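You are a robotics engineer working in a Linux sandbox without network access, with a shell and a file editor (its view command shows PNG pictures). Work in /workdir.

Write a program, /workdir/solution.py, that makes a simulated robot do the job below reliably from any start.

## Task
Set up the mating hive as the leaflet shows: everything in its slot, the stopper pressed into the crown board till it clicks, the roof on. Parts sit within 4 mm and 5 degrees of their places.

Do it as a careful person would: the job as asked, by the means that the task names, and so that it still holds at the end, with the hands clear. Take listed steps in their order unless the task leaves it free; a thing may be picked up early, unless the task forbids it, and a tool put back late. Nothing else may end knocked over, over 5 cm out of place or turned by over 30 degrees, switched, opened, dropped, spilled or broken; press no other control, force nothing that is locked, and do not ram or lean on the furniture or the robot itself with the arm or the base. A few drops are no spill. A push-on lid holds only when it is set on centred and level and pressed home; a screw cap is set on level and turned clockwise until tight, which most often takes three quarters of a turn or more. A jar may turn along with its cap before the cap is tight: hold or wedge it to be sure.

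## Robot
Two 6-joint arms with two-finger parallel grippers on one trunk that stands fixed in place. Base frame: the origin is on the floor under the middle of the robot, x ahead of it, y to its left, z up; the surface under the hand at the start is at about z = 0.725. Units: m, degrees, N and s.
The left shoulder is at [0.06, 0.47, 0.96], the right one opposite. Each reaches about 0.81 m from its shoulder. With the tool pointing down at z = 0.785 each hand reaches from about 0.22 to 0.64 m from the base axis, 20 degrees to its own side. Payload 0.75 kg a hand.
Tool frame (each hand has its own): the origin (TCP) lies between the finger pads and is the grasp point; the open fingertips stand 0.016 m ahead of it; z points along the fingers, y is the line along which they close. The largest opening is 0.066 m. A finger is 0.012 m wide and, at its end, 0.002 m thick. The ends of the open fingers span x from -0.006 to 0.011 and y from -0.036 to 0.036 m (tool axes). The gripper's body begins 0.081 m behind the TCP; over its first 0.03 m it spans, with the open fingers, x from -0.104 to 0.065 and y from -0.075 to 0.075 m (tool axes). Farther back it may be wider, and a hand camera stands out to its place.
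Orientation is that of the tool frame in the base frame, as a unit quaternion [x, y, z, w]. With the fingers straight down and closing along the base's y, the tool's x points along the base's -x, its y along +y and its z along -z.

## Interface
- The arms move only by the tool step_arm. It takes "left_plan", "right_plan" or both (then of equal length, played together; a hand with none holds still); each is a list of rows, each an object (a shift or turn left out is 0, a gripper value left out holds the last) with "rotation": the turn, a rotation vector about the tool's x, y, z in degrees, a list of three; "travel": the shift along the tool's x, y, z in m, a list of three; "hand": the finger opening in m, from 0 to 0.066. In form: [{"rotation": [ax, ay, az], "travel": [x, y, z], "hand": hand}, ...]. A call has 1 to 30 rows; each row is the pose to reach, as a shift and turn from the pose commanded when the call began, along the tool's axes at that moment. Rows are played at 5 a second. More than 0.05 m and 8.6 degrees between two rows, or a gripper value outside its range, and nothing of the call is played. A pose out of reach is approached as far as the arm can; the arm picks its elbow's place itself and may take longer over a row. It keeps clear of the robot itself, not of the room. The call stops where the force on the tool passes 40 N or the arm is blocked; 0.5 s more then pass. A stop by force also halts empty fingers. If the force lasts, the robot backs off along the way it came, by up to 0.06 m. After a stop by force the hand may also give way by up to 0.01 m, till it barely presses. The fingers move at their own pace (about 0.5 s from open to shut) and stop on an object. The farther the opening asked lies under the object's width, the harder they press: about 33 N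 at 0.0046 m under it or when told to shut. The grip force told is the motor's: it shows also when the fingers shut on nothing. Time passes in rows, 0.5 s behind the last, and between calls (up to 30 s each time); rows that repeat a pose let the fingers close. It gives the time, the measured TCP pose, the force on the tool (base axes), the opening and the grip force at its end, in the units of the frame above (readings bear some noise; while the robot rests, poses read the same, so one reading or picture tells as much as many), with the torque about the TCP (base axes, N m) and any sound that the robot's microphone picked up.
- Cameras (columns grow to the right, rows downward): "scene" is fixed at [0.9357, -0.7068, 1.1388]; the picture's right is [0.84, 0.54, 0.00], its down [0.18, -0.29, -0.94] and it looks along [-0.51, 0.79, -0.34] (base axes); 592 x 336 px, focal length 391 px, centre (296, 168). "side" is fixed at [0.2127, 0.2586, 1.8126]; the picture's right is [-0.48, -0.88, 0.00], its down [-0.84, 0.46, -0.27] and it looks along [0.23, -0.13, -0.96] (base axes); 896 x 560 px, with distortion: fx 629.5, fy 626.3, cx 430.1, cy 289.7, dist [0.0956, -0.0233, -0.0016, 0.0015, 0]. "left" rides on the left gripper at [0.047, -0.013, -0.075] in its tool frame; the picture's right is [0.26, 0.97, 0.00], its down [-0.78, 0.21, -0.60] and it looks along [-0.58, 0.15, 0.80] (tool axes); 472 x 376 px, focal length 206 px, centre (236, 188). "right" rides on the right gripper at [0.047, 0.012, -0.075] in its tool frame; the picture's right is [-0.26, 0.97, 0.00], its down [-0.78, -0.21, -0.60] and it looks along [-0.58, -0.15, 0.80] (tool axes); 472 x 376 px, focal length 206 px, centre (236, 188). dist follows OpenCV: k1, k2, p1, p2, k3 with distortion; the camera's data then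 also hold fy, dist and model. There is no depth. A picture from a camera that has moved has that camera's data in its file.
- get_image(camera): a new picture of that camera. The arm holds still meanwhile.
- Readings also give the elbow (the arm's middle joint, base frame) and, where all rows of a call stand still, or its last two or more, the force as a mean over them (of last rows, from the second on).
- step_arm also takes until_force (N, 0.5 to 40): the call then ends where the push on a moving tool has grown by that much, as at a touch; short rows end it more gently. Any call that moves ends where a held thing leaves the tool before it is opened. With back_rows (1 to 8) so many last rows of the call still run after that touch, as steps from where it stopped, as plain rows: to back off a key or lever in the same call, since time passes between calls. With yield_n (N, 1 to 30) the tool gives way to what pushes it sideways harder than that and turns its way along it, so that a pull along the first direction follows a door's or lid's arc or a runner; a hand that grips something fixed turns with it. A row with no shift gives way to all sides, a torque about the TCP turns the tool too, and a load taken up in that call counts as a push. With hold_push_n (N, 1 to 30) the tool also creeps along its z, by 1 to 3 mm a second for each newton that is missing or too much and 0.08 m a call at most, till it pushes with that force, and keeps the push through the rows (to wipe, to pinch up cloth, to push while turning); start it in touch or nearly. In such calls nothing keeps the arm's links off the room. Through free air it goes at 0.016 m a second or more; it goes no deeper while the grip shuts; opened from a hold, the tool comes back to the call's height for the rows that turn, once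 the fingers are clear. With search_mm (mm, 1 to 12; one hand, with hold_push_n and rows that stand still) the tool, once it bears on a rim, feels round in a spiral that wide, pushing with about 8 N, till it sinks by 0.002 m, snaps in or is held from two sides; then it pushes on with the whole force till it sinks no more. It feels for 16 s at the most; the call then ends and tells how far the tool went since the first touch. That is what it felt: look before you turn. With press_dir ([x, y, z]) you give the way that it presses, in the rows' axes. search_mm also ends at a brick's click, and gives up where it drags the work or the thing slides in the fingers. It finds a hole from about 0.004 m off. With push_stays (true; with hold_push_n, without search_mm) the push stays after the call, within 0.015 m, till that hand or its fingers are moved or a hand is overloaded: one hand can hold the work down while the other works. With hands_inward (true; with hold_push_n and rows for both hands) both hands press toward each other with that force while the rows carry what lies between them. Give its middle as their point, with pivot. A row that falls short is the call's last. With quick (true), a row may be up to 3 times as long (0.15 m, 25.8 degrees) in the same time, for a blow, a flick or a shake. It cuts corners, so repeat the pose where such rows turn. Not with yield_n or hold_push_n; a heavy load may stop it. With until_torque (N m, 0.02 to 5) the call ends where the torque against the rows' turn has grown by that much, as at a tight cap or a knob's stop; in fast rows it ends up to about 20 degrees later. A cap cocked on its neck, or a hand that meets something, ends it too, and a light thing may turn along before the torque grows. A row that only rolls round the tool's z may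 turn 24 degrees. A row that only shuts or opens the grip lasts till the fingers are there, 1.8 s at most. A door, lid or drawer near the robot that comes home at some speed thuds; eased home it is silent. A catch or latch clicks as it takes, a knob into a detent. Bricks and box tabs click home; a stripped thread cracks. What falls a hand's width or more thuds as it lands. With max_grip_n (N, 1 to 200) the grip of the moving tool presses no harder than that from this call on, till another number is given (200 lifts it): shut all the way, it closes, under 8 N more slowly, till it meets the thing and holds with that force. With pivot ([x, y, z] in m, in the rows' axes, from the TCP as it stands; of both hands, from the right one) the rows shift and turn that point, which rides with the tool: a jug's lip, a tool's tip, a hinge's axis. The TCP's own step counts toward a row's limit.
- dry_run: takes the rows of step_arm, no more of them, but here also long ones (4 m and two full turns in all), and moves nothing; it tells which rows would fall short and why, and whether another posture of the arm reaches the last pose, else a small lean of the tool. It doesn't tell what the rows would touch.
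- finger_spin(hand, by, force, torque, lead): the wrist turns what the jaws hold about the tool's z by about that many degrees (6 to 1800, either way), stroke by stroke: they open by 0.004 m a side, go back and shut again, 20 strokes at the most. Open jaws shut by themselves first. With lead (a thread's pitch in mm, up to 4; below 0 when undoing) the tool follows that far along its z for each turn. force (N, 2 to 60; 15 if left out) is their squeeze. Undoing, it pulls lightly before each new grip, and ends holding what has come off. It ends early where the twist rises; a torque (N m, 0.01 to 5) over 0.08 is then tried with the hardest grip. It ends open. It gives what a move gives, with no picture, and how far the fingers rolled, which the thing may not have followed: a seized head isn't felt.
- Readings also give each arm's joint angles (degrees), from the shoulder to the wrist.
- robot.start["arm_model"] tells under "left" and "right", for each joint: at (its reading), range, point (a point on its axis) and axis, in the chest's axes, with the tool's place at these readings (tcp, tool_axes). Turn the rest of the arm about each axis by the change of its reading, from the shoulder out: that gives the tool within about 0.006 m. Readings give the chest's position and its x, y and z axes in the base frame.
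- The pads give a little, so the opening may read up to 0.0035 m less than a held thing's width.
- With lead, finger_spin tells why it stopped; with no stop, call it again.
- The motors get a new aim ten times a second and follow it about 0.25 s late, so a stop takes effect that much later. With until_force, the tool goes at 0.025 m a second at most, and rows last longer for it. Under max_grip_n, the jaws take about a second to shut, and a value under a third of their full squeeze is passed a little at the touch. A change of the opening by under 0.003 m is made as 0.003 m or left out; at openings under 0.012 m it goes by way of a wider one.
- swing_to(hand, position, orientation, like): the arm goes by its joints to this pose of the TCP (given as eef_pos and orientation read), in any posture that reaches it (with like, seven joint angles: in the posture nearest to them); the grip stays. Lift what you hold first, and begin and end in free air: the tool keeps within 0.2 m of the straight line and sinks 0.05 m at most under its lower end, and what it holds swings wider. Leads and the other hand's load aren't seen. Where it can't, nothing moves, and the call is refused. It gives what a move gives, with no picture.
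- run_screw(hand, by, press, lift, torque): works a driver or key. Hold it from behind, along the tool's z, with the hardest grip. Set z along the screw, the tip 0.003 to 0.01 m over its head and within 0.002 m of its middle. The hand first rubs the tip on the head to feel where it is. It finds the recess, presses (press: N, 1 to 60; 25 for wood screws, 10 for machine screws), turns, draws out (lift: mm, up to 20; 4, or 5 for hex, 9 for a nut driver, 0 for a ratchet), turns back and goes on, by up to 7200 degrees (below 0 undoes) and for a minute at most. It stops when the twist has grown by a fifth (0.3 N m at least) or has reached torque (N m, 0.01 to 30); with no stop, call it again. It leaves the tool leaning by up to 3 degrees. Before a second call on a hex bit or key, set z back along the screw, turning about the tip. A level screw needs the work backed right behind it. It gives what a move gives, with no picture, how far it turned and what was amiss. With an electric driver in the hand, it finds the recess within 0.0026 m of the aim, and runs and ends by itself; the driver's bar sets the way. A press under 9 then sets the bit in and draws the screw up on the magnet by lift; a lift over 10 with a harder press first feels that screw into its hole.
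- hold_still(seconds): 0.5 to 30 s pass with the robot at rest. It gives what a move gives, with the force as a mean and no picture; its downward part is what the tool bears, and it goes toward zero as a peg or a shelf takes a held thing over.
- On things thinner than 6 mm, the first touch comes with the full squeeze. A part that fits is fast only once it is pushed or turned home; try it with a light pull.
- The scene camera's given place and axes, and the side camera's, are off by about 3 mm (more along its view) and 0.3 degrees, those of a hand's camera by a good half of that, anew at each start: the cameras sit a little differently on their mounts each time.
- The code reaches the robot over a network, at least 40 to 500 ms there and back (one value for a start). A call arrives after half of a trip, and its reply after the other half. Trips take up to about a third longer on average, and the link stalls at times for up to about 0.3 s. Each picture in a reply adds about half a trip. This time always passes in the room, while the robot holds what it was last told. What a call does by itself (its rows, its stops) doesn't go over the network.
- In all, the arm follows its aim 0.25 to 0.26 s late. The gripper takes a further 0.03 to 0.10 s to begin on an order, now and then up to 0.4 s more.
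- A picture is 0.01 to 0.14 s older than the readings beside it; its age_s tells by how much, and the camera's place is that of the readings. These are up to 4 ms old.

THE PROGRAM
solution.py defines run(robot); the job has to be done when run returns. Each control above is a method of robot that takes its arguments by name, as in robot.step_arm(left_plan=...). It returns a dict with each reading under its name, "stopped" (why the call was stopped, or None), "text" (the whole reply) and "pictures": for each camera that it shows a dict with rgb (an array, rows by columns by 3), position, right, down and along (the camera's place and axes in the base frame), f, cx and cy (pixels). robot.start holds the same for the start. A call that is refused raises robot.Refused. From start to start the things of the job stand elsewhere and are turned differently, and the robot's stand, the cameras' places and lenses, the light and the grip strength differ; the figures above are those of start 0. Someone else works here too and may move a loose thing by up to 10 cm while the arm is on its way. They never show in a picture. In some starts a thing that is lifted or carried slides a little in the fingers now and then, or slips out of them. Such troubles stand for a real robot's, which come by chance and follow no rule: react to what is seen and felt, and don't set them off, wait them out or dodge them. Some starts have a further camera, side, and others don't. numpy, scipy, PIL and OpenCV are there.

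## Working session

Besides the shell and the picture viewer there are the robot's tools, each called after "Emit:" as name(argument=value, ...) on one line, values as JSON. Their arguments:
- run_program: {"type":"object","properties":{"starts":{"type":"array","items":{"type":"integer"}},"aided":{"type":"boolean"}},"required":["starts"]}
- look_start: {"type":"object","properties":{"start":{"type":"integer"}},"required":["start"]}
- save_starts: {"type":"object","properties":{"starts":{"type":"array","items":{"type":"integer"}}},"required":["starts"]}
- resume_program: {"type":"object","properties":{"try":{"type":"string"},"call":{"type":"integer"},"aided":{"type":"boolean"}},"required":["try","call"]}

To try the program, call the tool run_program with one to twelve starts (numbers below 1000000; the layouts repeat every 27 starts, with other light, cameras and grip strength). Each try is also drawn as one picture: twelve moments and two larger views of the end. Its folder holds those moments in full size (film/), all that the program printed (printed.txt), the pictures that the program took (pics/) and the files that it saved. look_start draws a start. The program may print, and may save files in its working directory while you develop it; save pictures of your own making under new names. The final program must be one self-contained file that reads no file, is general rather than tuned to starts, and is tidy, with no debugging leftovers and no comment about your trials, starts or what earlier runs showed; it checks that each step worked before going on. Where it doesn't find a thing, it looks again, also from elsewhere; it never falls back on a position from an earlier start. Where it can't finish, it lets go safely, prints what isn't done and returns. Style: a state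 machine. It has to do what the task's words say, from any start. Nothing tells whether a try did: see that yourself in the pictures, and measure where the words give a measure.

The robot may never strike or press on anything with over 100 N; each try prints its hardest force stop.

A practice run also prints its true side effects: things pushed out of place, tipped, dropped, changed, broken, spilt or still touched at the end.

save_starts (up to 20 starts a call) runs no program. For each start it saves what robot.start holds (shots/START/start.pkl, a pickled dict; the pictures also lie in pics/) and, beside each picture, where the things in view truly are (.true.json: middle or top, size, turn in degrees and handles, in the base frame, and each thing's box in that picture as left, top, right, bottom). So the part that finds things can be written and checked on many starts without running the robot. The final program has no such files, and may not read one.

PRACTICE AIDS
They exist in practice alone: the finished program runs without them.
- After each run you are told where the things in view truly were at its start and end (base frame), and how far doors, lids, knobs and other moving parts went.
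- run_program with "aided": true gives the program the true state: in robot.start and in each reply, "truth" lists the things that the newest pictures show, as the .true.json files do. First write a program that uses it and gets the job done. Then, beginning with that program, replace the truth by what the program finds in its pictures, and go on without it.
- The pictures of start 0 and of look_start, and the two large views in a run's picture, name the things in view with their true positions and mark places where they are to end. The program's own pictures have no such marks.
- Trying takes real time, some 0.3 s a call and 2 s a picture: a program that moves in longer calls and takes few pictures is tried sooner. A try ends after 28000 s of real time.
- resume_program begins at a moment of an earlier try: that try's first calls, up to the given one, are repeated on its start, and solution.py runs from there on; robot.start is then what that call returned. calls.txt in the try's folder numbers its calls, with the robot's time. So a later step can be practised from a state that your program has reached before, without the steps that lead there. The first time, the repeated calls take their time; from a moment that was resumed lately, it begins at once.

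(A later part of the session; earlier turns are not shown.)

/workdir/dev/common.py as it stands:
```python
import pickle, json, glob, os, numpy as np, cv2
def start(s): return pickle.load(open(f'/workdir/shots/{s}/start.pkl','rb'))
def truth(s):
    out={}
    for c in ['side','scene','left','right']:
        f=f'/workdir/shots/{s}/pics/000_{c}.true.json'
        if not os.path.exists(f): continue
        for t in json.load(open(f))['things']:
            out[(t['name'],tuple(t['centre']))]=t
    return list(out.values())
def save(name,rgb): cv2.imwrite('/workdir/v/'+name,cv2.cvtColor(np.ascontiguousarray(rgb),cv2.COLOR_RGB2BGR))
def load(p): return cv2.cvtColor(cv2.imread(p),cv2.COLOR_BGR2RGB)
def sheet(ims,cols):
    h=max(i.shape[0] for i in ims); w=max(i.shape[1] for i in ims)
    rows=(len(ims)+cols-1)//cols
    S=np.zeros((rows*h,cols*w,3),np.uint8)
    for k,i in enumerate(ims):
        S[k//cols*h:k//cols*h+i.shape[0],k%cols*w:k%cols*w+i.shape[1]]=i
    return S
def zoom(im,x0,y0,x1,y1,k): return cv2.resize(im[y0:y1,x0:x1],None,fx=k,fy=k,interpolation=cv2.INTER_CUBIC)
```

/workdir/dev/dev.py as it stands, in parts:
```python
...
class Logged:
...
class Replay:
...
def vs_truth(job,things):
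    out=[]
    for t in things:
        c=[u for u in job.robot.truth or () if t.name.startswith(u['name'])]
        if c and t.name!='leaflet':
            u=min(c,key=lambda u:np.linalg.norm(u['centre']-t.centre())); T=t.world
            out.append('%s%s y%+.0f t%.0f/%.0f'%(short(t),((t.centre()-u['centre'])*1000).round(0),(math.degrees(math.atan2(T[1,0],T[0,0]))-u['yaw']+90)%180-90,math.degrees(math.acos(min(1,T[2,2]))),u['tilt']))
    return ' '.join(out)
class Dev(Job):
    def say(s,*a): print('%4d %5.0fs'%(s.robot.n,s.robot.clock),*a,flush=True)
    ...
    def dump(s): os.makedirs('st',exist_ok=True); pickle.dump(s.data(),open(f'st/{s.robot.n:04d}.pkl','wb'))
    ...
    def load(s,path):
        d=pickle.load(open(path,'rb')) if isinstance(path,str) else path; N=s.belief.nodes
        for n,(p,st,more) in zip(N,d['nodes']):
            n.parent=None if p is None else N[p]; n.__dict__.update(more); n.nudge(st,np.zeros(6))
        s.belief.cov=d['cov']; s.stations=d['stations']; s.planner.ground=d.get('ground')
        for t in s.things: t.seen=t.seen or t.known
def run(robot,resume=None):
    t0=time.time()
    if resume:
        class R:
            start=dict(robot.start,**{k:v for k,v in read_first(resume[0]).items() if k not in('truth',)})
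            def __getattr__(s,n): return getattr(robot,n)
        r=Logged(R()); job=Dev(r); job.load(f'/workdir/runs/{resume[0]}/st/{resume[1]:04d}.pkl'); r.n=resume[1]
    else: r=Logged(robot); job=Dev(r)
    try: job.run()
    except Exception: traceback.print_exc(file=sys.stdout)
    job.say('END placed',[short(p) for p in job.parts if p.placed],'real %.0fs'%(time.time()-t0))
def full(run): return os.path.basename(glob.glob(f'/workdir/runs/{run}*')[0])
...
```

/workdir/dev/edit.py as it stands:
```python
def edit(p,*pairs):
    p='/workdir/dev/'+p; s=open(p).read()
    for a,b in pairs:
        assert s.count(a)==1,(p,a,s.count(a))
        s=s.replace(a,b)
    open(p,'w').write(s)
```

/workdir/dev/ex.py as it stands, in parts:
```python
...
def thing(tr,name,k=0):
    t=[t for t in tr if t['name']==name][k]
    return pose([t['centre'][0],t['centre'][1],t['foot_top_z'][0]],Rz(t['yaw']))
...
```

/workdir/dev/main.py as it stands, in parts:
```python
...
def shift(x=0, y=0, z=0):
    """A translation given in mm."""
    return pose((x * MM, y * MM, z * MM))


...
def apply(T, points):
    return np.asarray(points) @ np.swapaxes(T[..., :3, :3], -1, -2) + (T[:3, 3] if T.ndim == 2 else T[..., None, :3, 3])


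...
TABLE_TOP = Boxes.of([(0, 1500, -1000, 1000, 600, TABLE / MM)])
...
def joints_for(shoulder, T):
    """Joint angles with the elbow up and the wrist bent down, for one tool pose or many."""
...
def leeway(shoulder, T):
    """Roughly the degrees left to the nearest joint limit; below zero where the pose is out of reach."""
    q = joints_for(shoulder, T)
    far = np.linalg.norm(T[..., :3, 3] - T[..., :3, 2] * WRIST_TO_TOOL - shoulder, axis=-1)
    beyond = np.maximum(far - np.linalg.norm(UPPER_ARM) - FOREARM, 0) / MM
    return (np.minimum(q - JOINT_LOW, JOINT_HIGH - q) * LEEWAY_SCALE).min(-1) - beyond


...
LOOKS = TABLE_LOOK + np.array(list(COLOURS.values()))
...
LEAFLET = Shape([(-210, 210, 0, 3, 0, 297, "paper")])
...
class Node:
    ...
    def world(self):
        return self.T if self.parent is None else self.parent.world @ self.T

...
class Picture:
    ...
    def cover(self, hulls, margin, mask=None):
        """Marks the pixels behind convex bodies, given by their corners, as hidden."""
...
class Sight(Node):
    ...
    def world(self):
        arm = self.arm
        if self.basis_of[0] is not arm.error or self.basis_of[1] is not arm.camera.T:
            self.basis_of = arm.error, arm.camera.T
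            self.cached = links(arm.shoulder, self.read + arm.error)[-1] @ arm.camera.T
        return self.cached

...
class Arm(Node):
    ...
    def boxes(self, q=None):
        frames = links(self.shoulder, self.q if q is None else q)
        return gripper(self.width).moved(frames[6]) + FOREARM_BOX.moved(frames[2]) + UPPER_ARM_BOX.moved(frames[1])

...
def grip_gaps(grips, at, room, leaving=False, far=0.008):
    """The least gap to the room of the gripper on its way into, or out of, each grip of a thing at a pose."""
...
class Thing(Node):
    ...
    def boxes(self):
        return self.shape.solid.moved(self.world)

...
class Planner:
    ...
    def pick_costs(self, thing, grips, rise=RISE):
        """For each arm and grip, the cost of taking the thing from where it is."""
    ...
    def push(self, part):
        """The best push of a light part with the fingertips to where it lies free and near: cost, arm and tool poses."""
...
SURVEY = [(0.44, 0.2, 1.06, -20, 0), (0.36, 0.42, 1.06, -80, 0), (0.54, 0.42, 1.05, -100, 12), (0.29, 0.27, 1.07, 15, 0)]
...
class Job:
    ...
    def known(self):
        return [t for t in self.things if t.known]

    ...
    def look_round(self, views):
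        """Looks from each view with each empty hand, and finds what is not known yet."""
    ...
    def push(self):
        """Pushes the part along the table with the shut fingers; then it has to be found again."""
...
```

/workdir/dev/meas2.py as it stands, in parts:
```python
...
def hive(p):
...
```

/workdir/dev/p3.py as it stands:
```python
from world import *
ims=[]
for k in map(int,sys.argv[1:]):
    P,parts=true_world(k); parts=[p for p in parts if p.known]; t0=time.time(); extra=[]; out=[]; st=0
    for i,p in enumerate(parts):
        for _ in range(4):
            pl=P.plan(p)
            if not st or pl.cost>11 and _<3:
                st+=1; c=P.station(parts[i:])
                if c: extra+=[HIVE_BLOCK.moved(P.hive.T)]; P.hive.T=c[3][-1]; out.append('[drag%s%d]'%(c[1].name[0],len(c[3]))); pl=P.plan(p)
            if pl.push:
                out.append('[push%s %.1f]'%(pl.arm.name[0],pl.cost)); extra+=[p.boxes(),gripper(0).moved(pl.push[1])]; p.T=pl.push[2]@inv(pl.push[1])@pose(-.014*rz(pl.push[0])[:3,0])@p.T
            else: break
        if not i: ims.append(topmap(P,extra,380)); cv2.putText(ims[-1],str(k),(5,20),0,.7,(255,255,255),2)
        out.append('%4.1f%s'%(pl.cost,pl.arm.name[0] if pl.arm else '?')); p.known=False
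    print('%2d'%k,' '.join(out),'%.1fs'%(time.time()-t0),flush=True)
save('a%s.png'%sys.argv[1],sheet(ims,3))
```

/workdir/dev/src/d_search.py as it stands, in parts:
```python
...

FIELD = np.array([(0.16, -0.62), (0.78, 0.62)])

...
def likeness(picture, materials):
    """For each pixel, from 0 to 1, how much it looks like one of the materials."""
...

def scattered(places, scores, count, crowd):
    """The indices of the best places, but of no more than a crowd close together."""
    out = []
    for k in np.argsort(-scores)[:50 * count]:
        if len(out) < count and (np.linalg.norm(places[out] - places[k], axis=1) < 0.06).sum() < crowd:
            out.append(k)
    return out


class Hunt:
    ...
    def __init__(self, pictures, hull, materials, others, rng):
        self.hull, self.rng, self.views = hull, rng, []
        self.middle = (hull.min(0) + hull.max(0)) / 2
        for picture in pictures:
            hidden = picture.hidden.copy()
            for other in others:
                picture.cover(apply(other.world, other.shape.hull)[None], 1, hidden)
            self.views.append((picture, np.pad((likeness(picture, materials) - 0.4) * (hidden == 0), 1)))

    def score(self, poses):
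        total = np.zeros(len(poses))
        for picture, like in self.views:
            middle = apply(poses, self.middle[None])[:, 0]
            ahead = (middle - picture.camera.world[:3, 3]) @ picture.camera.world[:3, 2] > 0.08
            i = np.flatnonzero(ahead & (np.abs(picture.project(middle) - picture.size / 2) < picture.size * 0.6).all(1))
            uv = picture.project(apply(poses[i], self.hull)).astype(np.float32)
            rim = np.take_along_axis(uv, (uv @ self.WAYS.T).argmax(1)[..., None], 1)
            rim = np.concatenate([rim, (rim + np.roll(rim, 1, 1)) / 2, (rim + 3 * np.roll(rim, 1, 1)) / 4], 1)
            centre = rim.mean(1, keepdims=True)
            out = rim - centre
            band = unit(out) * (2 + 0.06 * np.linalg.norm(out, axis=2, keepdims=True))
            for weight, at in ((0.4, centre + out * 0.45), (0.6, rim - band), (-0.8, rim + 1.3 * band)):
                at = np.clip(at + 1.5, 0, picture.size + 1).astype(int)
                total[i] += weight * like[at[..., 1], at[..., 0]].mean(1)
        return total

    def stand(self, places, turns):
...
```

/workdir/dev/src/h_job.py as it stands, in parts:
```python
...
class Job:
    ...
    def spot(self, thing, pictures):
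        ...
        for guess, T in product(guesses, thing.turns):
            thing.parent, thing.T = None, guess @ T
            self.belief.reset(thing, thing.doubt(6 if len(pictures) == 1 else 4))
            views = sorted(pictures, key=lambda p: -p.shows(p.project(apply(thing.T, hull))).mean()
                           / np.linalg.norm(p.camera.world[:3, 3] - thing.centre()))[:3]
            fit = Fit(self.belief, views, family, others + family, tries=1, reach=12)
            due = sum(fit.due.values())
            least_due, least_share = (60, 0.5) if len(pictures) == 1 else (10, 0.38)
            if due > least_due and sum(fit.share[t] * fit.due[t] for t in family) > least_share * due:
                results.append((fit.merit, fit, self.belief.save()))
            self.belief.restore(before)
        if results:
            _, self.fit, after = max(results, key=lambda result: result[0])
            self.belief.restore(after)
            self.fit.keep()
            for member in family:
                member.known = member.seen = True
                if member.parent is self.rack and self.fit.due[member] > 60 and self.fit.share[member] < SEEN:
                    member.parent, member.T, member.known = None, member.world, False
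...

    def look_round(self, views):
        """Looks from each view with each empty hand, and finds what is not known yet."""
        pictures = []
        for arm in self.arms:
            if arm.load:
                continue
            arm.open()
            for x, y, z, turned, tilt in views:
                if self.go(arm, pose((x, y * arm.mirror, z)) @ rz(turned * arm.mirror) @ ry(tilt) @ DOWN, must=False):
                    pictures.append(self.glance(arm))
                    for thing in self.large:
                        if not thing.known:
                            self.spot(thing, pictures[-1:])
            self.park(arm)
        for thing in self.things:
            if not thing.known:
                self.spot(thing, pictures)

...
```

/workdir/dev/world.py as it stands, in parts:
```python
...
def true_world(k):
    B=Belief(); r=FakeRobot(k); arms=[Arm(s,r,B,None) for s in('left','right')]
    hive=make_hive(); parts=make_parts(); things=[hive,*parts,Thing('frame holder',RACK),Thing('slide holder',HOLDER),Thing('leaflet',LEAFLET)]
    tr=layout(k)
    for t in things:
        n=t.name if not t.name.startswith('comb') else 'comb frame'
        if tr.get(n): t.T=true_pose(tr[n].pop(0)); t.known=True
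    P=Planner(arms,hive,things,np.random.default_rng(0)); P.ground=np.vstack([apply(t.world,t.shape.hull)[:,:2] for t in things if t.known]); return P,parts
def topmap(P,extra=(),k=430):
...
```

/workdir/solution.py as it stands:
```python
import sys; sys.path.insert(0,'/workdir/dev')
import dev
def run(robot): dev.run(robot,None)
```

View /workdir/runs/025_start5/film.png

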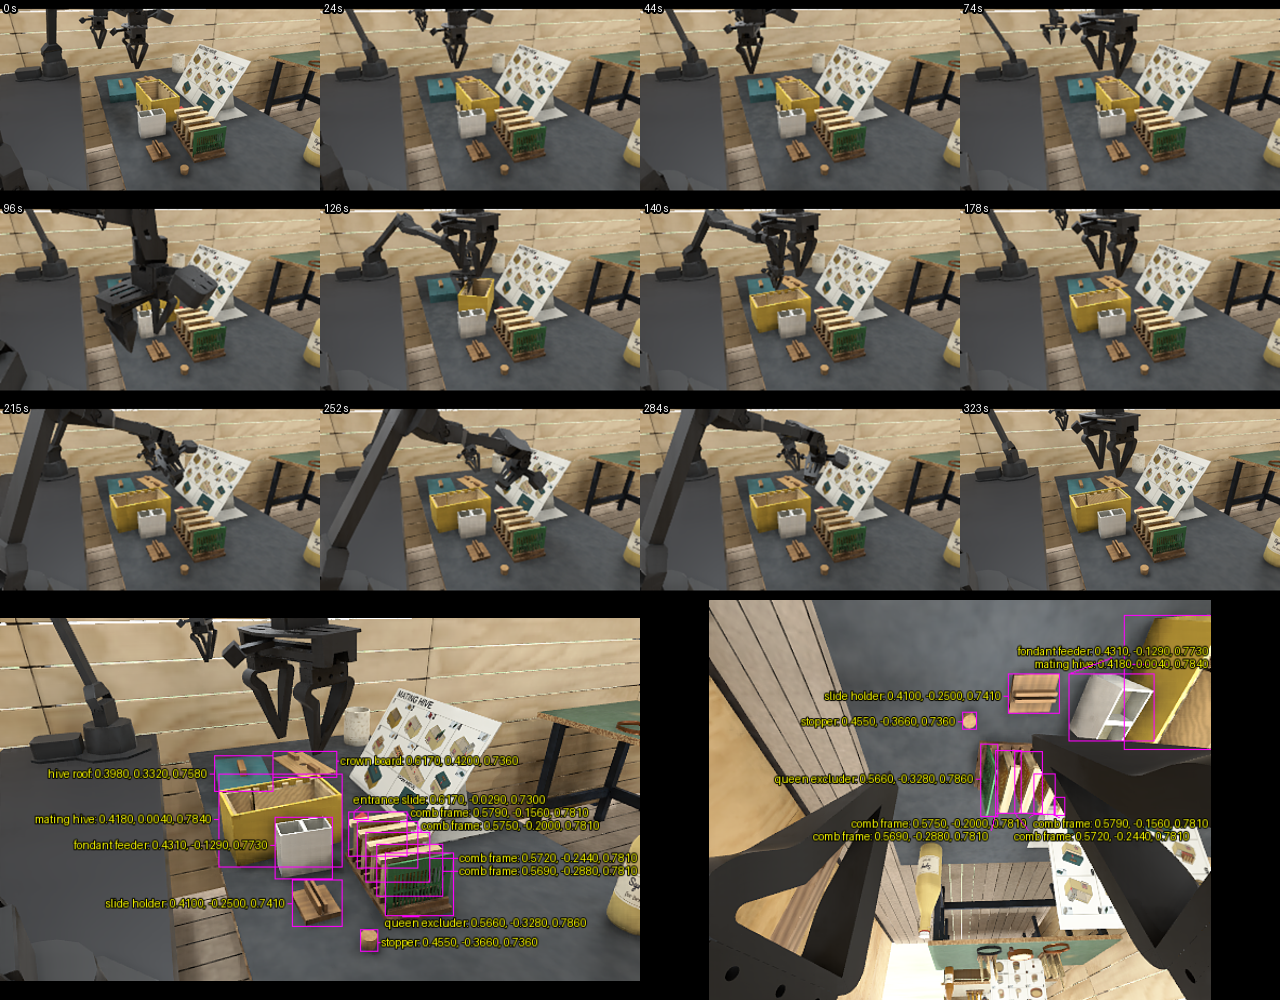

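```bash
cd /workdir/dev; ls ../runs/025_start5/st; cat > s2.py <<'EOF'
from dev import *
from world import topmap
from common import save, sheet
name=full(sys.argv[1]); r=Replay(name); job=Dev(r); job.load(f'/workdir/runs/{name}/st/{int(sys.argv[2]):04d}.pkl')
P=job.planner; p=job.slide
print(p.T.round(3))
poses=p.world@np.array([g.T for g in p.grips])
room=P.room(p)
gaps=grip_gaps(p.grips,p.world,room)
for arm in P.arms:
    l0=leeway(arm.shoulder,poses); l1=leeway(arm.shoulder,poses@shift(z=-40)); l2=leeway(arm.shoulder,shift(z=100)@poses); l3=leeway(arm.shoulder,shift(z=30)@poses)
    ok=np.flatnonzero(gaps>0.0008); ok=ok[np.argsort(-l0[ok])][:8]
    for k in ok: print(arm.name,k,'lee',l0[k].round(1),l1[k].round(1),l2[k].round(1),l3[k].round(1),'gap %.1f'%(gaps[k]*1000),'cost %.1f'%p.grips[k].cost,joints_for(arm.shoulder,poses[k]).round(0))
print(P.push(p)[:2]); print(job.robot.start['arm_model']['left'])
save('s2.png',topmap(P,[],600))
EOF
python3 s2.py 025_start5 66
```

```text
0038.pkl
0060.pkl
0066.pkl
0071.pkl
0075.pkl
0079.pkl
0083.pkl
0087.pkl
0091.pkl
0095.pkl
0099.pkl
0103.pkl
0107.pkl
0111.pkl
0115.pkl
0119.pkl
0123.pkl
[[-0.85  0.23 -0.48  0.63]
 [-0.53 -0.38  0.76 -0.05]
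 [-0.01  0.9   0.44  0.72]
 [ 0.    0.    0.    1.  ]]
left 1347 lee -113.5 -95.9 -97.3 -105.5 gap 1.0 cost 4.8 [-35.  81.  11. -23.  76.  28.]
left 1453 lee -116.2 -99.3 -100.6 -108.3 gap 1.2 cost 5.5 [-35.  81.  11. -23.  77.  43.]
left 1062 lee -122.0 -104.9 -103.9 -113.9 gap 0.8 cost 4.6 [ -35.   81.   11.  -23.   77. -136.]
left 1264 lee -132.9 -119.6 -122.2 -125.8 gap 1.8 cost 3.4 [-38.  80.  11. -12.  83.  15.]
left 1445 lee -140.7 -130.0 -129.4 -133.6 gap 4.2 cost 5.0 [ -37.   80.   11.  -14.   86. -140.]
left 1339 lee -143.8 -133.8 -131.3 -136.6 gap 2.3 cost 4.3 [ -36.   80.   11.  -18.   87. -155.]
left 1454 lee -145.0 -134.4 -134.1 -138.0 gap 5.4 cost 5.0 [-38.  80.  11. -14.  86.  40.]
left 1348 lee -149.0 -139.1 -136.8 -141.8 gap 2.2 cost 4.3 [-37.  80.  11. -18.  87.  25.]
right 1388 lee -91.3 -73.5 -71.6 -82.6 gap 1.1 cost 3.6 [  32.   82.   11.   29.   75. -103.]
right 698 lee -94.7 -76.7 -75.7 -86.1 gap 0.8 cost 5.2 [ 32.  82.  11.  22.  76. -69.]
right 699 lee -108.7 -93.8 -95.0 -101.0 gap 1.3 cost 5.3 [ 35.  80.  11.  10.  81. -63.]
right 1521 lee -113.8 -100.7 -102.0 -106.3 gap 5.3 cost 4.4 [35. 80. 11. 15. 83. 71.]
right 1137 lee -114.6 -101.4 -101.1 -107.0 gap 0.8 cost 3.5 [34. 80. 11. 15. 83. 70.]
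right 1363 lee -119.7 -108.2 -108.8 -112.4 gap 1.8 cost 1.9 [ 36.  80.  11.  14.  86. -98.]
right 973 lee -120.4 -108.8 -107.8 -112.9 gap 3.2 cost 1.0 [ 35.  80.  11.  14.  85. -98.]
right 1376 lee -120.9 -109.4 -109.4 -113.5 gap 5.8 cost 1.9 [35. 80. 11. 14. 86. 82.]
(inf, None)
{'at': [62.02, 27.12, 0.0, 50.29, -0.02, 103.51, 61.77], 'range': [[-175.0, 175.0], [-104.0, 70.0], [0.0, 0.0], [2.0, 178.0], [-175.0, 175.0], [-105.0, 126.0], [-175.0, 175.0]], 'point': [[0.06, 0.47, -0.0481], [0.06, 0.47, 0.0], [0.06, 0.47, 0.0], [0.149, 0.3024, 0.2399], [0.2406, 0.13, 0.2834], [0.2864, 0.0438, 0.3052], [0.2856, 0.0453, 0.2005]], 'axis': [[0.0, 0.0, -1.0], [0.8831, 0.4692, 0.0], [0.0, 0.0, 0.0], [0.8831, 0.4692, 0.0], [-0.4579, 0.8619, -0.2178], [0.8831, 0.4692, 0.0003], [0.0073, -0.0144, 0.9999]], 'slides': [False, False, False, False, False, False, False], 'tcp': [0.285, 0.0467, 0.1055], 'tool_axes': [[-1.0, 0.0035, 0.0066], [0.0036, 0.9999, 0.0143], [-0.0065, 0.0144, -0.9999]]}
```

```bash
cd /workdir/dev; cat > s3.py <<'EOF'
from dev import *
from world import topmap
from common import save, sheet
name=full(sys.argv[1]); r=Replay(name); job=Dev(r); job.load(f'/workdir/runs/{name}/st/{int(sys.argv[2]):04d}.pkl')
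P=job.planner; p=job.slide
print(p.T.round(3))
poses=p.world@np.array([g.T for g in p.grips])
gt=grip_gaps(p.grips,p.world,TABLE_TOP)
gh=grip_gaps(p.grips,p.world,job.hive.boxes())
go=grip_gaps(p.grips,p.world,P.room(p,job.hive,table=False))
for arm in P.arms:
    l0=leeway(arm.shoulder,poses); l1=leeway(arm.shoulder,poses@shift(z=-40)); l2=leeway(arm.shoulder,shift(z=100)@poses); l3=leeway(arm.shoulder,shift(z=30)@poses)
    ok=np.flatnonzero(l0>0); ok=ok[np.argsort(-gt[ok])][:10]
    for k in ok: print(arm.name,k,'lee',l0[k].round(1),l1[k].round(1),l2[k].round(1),l3[k].round(1),'gap table %.1f hive %.1f other %.1f'%(gt[k]*1000,gh[k]*1000,go[k]*1000),'cost %.1f'%p.grips[k].cost,joints_for(arm.shoulder,poses[k]).round(0),'tilt %.0f'%math.degrees(math.acos(-poses[k][2,2])), 'yz %.2f'%poses[k][2,1])
job.hive.known=False
print(P.push(p)[:2], P.pick_costs(p,p.grips).min(1))
save('s2.png',topmap(P,[job.hive.boxes()],600))
EOF
python3 s3.py 025_start5 66;  python3 s3.py 025_start5 38
```

```text
[[-0.85  0.23 -0.48  0.63]
 [-0.53 -0.38  0.76 -0.05]
 [-0.01  0.9   0.44  0.72]
 [ 0.    0.    0.    1.  ]]
left 1557 lee 1.0 -2.9 5.0 1.2 gap table 7.3 hive -65.1 other 8.0 cost 9.6 [-44.  70.  51.  90.   9. -97.] tilt 60 yz -0.02
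left 1515 lee 3.6 2.9 7.2 3.8 gap table 3.9 hive -66.0 other 8.0 cost 7.8 [-44.  70.  50.  89.  10. -83.] tilt 60 yz 0.17
left 1535 lee 2.7 6.1 9.1 6.2 gap table -0.2 hive -59.8 other 8.0 cost 9.6 [-45.  71.  50.  90.  12. -73.] tilt 60 yz 0.35
left 1556 lee 1.2 -6.3 4.0 1.1 gap table -27.2 hive -65.1 other 8.0 cost 9.6 [-44.  70.  52.  97.   9.  76.] tilt 60 yz 0.02
left 1514 lee 3.6 -0.9 6.1 3.5 gap table -30.5 hive -70.0 other 8.0 cost 7.8 [-44.  70.  51.  95.  10.  90.] tilt 60 yz -0.17
left 1534 lee 3.0 2.3 8.0 5.8 gap table -31.0 hive -65.6 other 8.0 cost 9.6 [-45.  71.  51.  95.  12. 102.] tilt 60 yz -0.35
right 1839 lee 0.1 -17.5 -0.1 -1.3 gap table -0.3 hive -58.2 other -35.6 cost 8.5 [  41.   64.   64. -122.    8.  127.] tilt 56 yz 0.01
right 1746 lee 4.5 18.6 9.9 12.7 gap table -0.8 hive -44.8 other -35.7 cost 6.4 [  40.   70.   43.  -10.   28. -165.] tilt 40 yz -0.01
right 1806 lee 9.2 19.9 10.6 13.8 gap table -0.8 hive -45.8 other -35.7 cost 6.9 [  40.   68.   46.  -11.   26. -164.] tilt 40 yz -0.01
right 1750 lee 7.9 3.9 23.2 14.1 gap table -0.8 hive -44.6 other -15.6 cost 7.2 [ 40.  69.  48. -21.  16.  26.] tilt 48 yz 0.01
right 1720 lee 9.4 2.6 21.4 12.2 gap table -0.8 hive -43.7 other -18.1 cost 6.7 [ 40.  68.  51. -24.  14.  29.] tilt 48 yz 0.01
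right 1866 lee 16.6 17.1 11.9 15.8 gap table -0.8 hive -44.1 other -35.7 cost 7.8 [  40.   66.   51.  -12.   23. -162.] tilt 40 yz -0.01
right 1780 lee 7.5 1.5 19.6 10.3 gap table -0.8 hive -45.7 other -20.5 cost 7.2 [ 40.  66.  54. -26.  13.  31.] tilt 48 yz 0.01
right 1840 lee 4.5 -0.3 16.7 7.4 gap table -0.9 hive -50.9 other -24.1 cost 8.1 [ 40.  64.  58. -32.  11.  37.] tilt 48 yz 0.01
right 1865 lee 2.0 9.5 5.7 7.2 gap table -1.1 hive -43.5 other -32.2 cost 7.5 [  40.   71.   37.   -6.   40. -169.] tilt 32 yz -0.01
right 1721 lee 1.4 23.8 21.8 13.0 gap table -1.2 hive -40.8 other -4.0 cost 6.4 [ 40.  71.  40. -10.  29.  14.] tilt 40 yz 0.01
(np.float64(5.429837433911705), <main.Arm object at 0x7f683f071090>) [inf inf]
[[-0.83  0.26 -0.49  0.64]
 [-0.56 -0.36  0.74 -0.05]
 [ 0.02  0.89  0.45  0.72]
 [ 0.    0.    0.    1.  ]]
left 1557 lee 3.3 5.7 8.7 4.0 gap table 8.0 hive -37.0 other 8.0 cost 9.6 [-44.  70.  49.  78.  10. -87.] tilt 59 yz -0.04
left 1230 lee 0.2 12.0 18.8 13.0 gap table 7.8 hive -65.4 other 8.0 cost 6.3 [-37.  71.  46. -67.  16.  87.] tilt 58 yz 0.17
left 1515 lee 2.7 7.9 10.9 6.5 gap table 7.5 hive -42.0 other 8.0 cost 7.8 [-45.  71.  49.  78.  12. -75.] tilt 59 yz 0.15
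left 1535 lee 1.8 10.4 12.7 8.9 gap table 2.3 hive -46.5 other 8.0 cost 9.6 [-45.  71.  48.  80.  14. -65.] tilt 59 yz 0.33
left 1229 lee 0.3 12.3 17.8 13.2 gap table -23.0 hive -65.3 other 8.0 cost 6.3 [-37.  71.  47. -70.  16. -89.] tilt 58 yz -0.17
left 1556 lee 3.1 5.3 7.5 3.6 gap table -24.1 hive -56.5 other 8.0 cost 9.6 [-44.  70.  50.  85.  10.  87.] tilt 59 yz 0.04
left 1514 lee 3.0 8.5 9.6 6.0 gap table -26.5 hive -48.5 other 8.0 cost 7.8 [-44.  71.  50.  84.  12.  99.] tilt 59 yz -0.15
left 1534 lee 2.2 10.8 11.4 8.2 gap table -27.4 hive -51.1 other 8.0 cost 9.6 [-45.  71.  49.  85.  13. 110.] tilt 59 yz -0.33
right 1866 lee 6.4 9.0 3.7 5.6 gap table 1.1 hive -53.5 other -41.5 cost 7.8 [  39.   66.   49.   -6.   26. -170.] tilt 39 yz -0.01
right 1840 lee 6.5 0.4 19.7 9.7 gap table 1.0 hive -58.5 other -19.6 cost 8.1 [ 39.  64.  57. -17.  12.  20.] tilt 47 yz 0.01
right 1806 lee 5.2 7.6 2.9 4.5 gap table 0.9 hive -48.9 other -41.5 cost 6.9 [  39.   69.   44.   -6.   28. -171.] tilt 39 yz -0.01
right 1780 lee 10.0 2.8 22.8 13.1 gap table 0.9 hive -53.9 other -19.2 cost 7.2 [ 39.  66.  52. -14.  15.  17.] tilt 47 yz 0.01
right 1746 lee 2.3 6.9 2.5 4.0 gap table 0.9 hive -43.9 other -38.0 cost 6.4 [  39.   71.   40.   -5.   30. -171.] tilt 39 yz -0.01
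right 1720 lee 11.2 4.3 24.7 15.1 gap table 0.8 hive -51.0 other -16.7 cost 6.7 [ 39.  68.  50. -12.  16.  16.] tilt 47 yz 0.01
right 1750 lee 7.0 5.9 26.8 17.2 gap table 0.7 hive -51.1 other -14.2 cost 7.2 [ 39.  69.  47. -11.  18.  15.] tilt 47 yz 0.01
right 1841 lee 13.0 22.6 27.9 24.0 gap table 0.7 hive -48.9 other -10.3 cost 7.8 [39. 67. 47. -6. 27. 10.] tilt 39 yz 0.01
right 1781 lee 4.2 25.8 22.1 15.5 gap table 0.5 hive -44.2 other -5.5 cost 6.9 [39. 70. 41. -5. 30.  9.] tilt 39 yz 0.01
right 1867 lee 4.6 -1.2 12.1 7.8 gap table -6.8 hive -62.7 other -43.8 cost 8.1 [  39.   64.   59.  -19.   11. -157.] tilt 47 yz -0.01
(np.float64(5.745956081810642), <main.Arm object at 0x7f92e8109090>) [inf inf]
```

```bash
cd /workdir/dev; python3 p3.py 5 10 11; python3 s3.py 025_start5 66 >/dev/null; python3 -c "
from common import *
save('s2.png',sheet([load('/workdir/v/a5.png'),load('/workdir/v/s2.png')],1))"
```

```text
 5 [dragl18] 22.4l  0.0r  0.0r  0.6r  0.2r  3.5r  8.3r  0.0l  0.1r  0.0l 5.3s
10 [dragl31] 10.9r  0.2r  1.0l  0.4r  0.4r  0.5r  2.8r  0.0l  0.4r  0.0l 9.5s
11 [dragl15] 17.6r  0.0r  0.0r  0.0r  0.0r  0.2r  2.3r  0.0l  0.4r  0.1l 6.0s
```

View /workdir/v/s2.png

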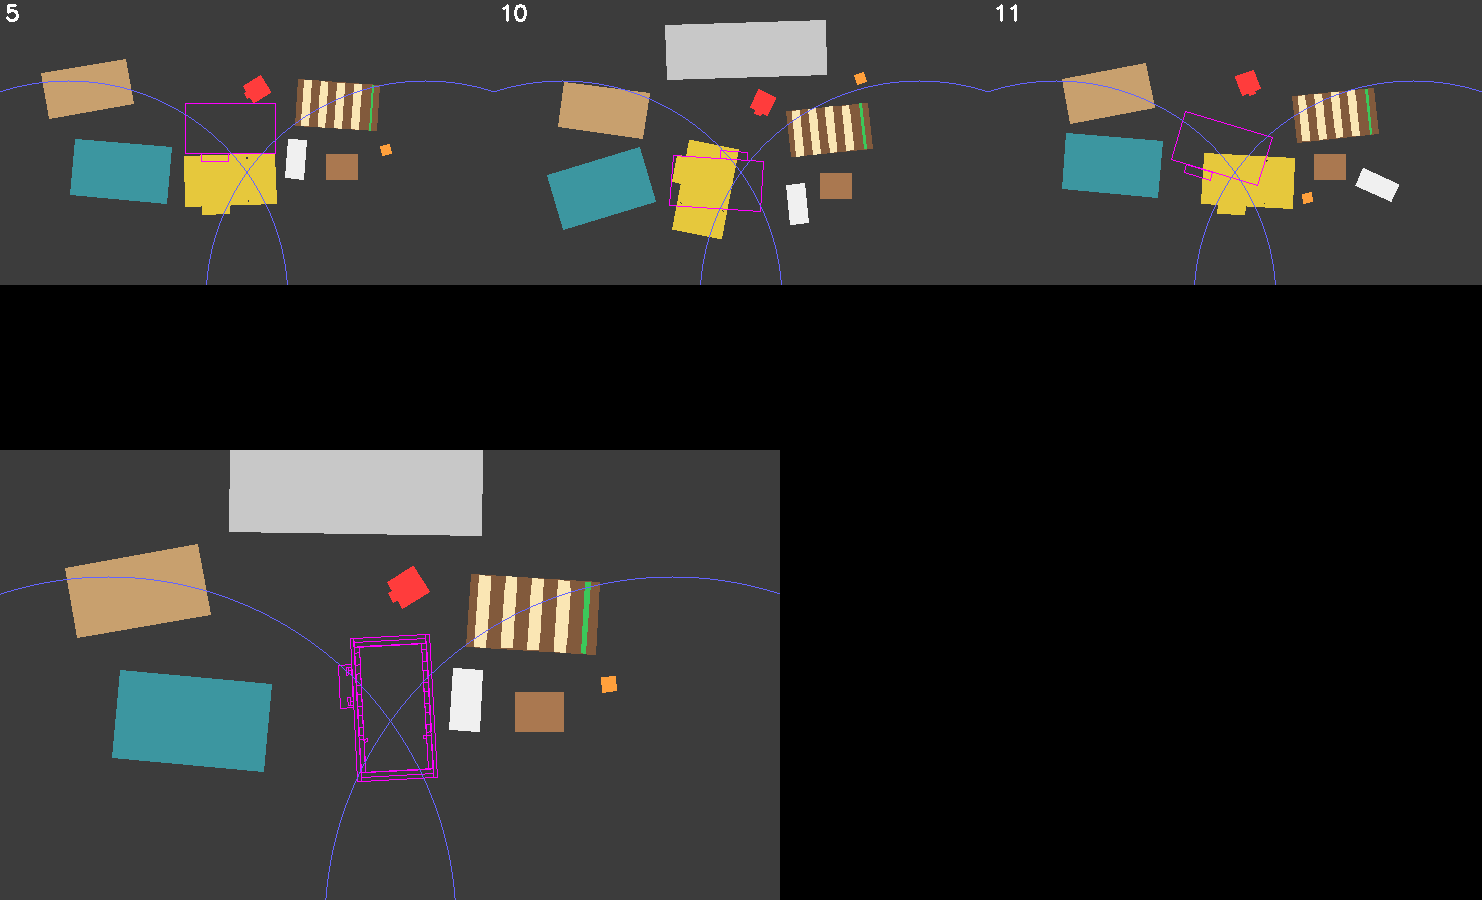

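```bash
cd /workdir/dev; python3 - <<'EOF'
from edit import edit
edit('dev.py',("def run(robot,resume=None):\n    t0=time.time()\n","""class Surveyor(Dev):
    def survey(s):
        s.look_round(SURVEY); s.say('ALL',vs_truth(s,s.known()),[a.error for a in s.arms]); s.dump()
def survey(robot): Surveyor(Logged(robot)).run()
def run(robot,resume=None):
    t0=time.time()
"""))
EOF
echo "import sys; sys.path.insert(0,'/workdir/dev')
import dev
def run(robot): dev.survey(robot)" > /workdir/solution.py; grep -n "searching" src/*.py
```

```text
src/d_search.py:3:# ------------------------------------------------------------------ searching by colour
src/g_plan.py:39:        self.searching, self.shunned, self.ground = False, Counter(), None
src/g_plan.py:47:        if self.searching:
src/h_job.py:316:        self.planner.searching = False
src/h_job.py:512:        self.planner.searching = bool(lost)
```

```bash
cd /workdir/dev; python3 - <<'EOF'
from edit import edit
edit('src/g_plan.py',("self.searching, self.shunned, self.ground = False, Counter(), None","self.searching, self.shunned, self.ground = True, Counter(), None"))
edit('world.py',("P.ground=np","P.searching=False; P.ground=np"))
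edit('dev.py',("s.planner.ground=d.get('ground')","s.planner.ground=d.get('ground'); s.planner.searching=False"))
edit('src/d_search.py',("FIELD = np.array([(0.16, -0.62), (0.78, 0.62)])","FIELD = np.array([(0.16, -0.62), (0.82, 0.62)])"),
("""            hidden = picture.hidden.copy()
            for other in others:
                picture.cover(apply(other.world, other.shape.hull)[None], 1, hidden)
            self.views.append((picture, np.pad((likeness(picture, materials) - 0.4) * (hidden == 0), 1)))

    def score(self, poses):
        total = np.zeros(len(poses))
        for picture, like in self.views:
""","""            covered, mistakable = picture.hidden.copy(), picture.hidden.copy()
            for other in others:
                for mask in (covered, mistakable)[:1 + look_alike(other.shape, materials)]:
                    picture.cover(apply(other.world, other.shape.hull)[None], 1, mask)
            like = likeness(picture, materials) * (mistakable == 0)
            shown = (covered == 0) | (like > 0.4)
            self.views.append((picture, np.pad((like - 0.4) * shown, 1), np.pad(shown, 1)))

    def score(self, poses):
        return self.measure(poses)[0]

    def fill(self, T):
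        \"\"\"How much the part of the body that shows, at a pose, has its colours.\"\"\"
        _, inside, showing = self.measure(T[None])
        return (0.4 * showing + inside)[0] / (showing[0] + 0.1)

    def measure(self, poses):
        total = np.zeros((3, len(poses)))
        for picture, like, shown in self.views:
"""),
("""            for weight, at in ((0.4, centre + out * 0.45), (0.6, rim - band), (-0.8, rim + 1.3 * band)):
                at = np.clip(at + 1.5, 0, picture.size + 1).astype(int)
                total[i] += weight * like[at[..., 1], at[..., 0]].mean(1)
        return total
""","""            rings = np.stack([centre + out * 0.45, rim - band, rim + 1.3 * band])
            u, v = np.moveaxis(np.clip(rings + 1.5, 0, picture.size + 1).astype(int), -1, 0)
            colour = like[v, u].mean(2)
            inside, showing = (0.4, 0.6) @ colour[:2], (0.4, 0.6) @ shown[v[:2], u[:2]].mean(2)
            total[:, i] += inside - 0.8 * colour[2] * showing, inside, showing
        return total
"""),
("def scattered(","""def look_alike(shape, materials):
    \"\"\"Whether a shape shows any colour much like one of the materials. The leaflet shows them all.\"\"\"
    return shape is LEAFLET or any(np.linalg.norm(LOOKS[a, 0, 1:] - LOOKS[b, 0, 1:]) < 0.45 for a in shape.materials for b in materials)


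def scattered("""))
edit('src/h_job.py',("""            if due > least_due and sum(fit.share[t] * fit.due[t] for t in family) > least_share * due:
                results.append((fit.merit, fit, self.belief.save()))
""","""            share, fill = sum(fit.share[t] * fit.due[t] for t in family) / (due + 1), hunt.fill(thing.T)
            self.note(thing, pictures, fit, due, share, fill)
            if due > least_due and share > least_share and fill > 0.3:
                results.append((fit.merit, fit, self.belief.save()))
"""),("    def look_round(self, views):","    def note(self, *a):\n        pass\n\n    def look_round(self, views):"))
EOF
./build.sh; python3 dev.py 025_start2 2>&1 | head -18 | cut -c1-150
```

```text
   3     4s spot mating hive 1 True 0.54/456 [0.46 0.13 0.78] 0.5s hive[-1. -7. -0.] y-2 t0/0
   3     4s spot crown board 1 True 0.67/163 [0.5  0.47 0.74] 0.2s board[ 8. -9.  0.] y-1 t0/0
   5    11s match l hive 0.58/266 board 0.66/190  0.2s hive[-1. -7. -0.] y+0 t0/0 board[-2. -7.  0.] y+1 t0/0
   7    16s match l hive 0.53/281 board 0.66/155  0.2s hive[-2. -5. -0.] y-0 t0/0 board[-2. -5.  0.] y+0 t0/0
   9    24s match l hive 0.60/314 board 0.68/92  0.1s hive[-2. -4. -0.] y-0 t0/0 board[-1. -4.  0.] y+0 t0/0
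   9    24s spot hive roof 1 True 0.64/166 [0.28 0.41 0.76] 0.2s roof[-2. -4. -0.] y-0 t0/0
  13    33s match r hive 0.57/162  0.1s hive[ 0. -1. -0.] y+0 t0/0 roof[-1. -2. -0.] y+0 t0/0
  13    33s spot frame holder 1 True 0.50/136 [ 0.47 -0.12  0.74] 1.2s holder[ 2. -1.  0.] y+0 t0/0
  15    39s match r hive 0.55/85 roof 0.64/54 holder 0.53/88 board 0.66/13 exclud 0.36/23 fr1 0.78/59 fr2 0.66/62 fr3 0.61/65 fr4 0.46/64  0.6s hive[ 
  17    45s match r hive 0.50/92 roof 0.42/37 holder 0.49/106 board 0.69/8 exclud 0.41/34 fr1 0.80/78 fr2 0.82/80 fr3 0.84/82 fr4 0.73/79  0.5s hive[-
  19    52s match r hive 0.77/35 holder 0.50/117 exclud 0.32/21 fr1 0.75/85 fr2 0.72/41 fr3 0.66/27 fr4 0.41/11  0.3s hive[-1. -1. -0.] y+0 t0/0 roof[
  20    57s spot leaflet 8 True 0.59/202 [0.69 0.14 0.86] 0.9s 
  20    57s spot fondant feeder 8 True 0.60/127 [0.31 0.1  0.77] 1.0s feeder[-2.  2.  0.] y+0 t0/0
  20    57s spot slide holder 8 True 0.72/176 [ 0.31 -0.15  0.74] 1.3s holder[-0.  0.  0.] y+0 t0/0
  20    57s spot entrance slide 8 False  [ 0.   -0.01  0.03] 3.1s 
  20    57s spot stopper 8 True 0.65/67 [ 0.31 -0.24  0.74] 0.8s stoppe[0. 0. 0.] y-60 t0/0
diverged at 21: step_arm ['left_plan'] vs step_arm ['right_plan']
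```

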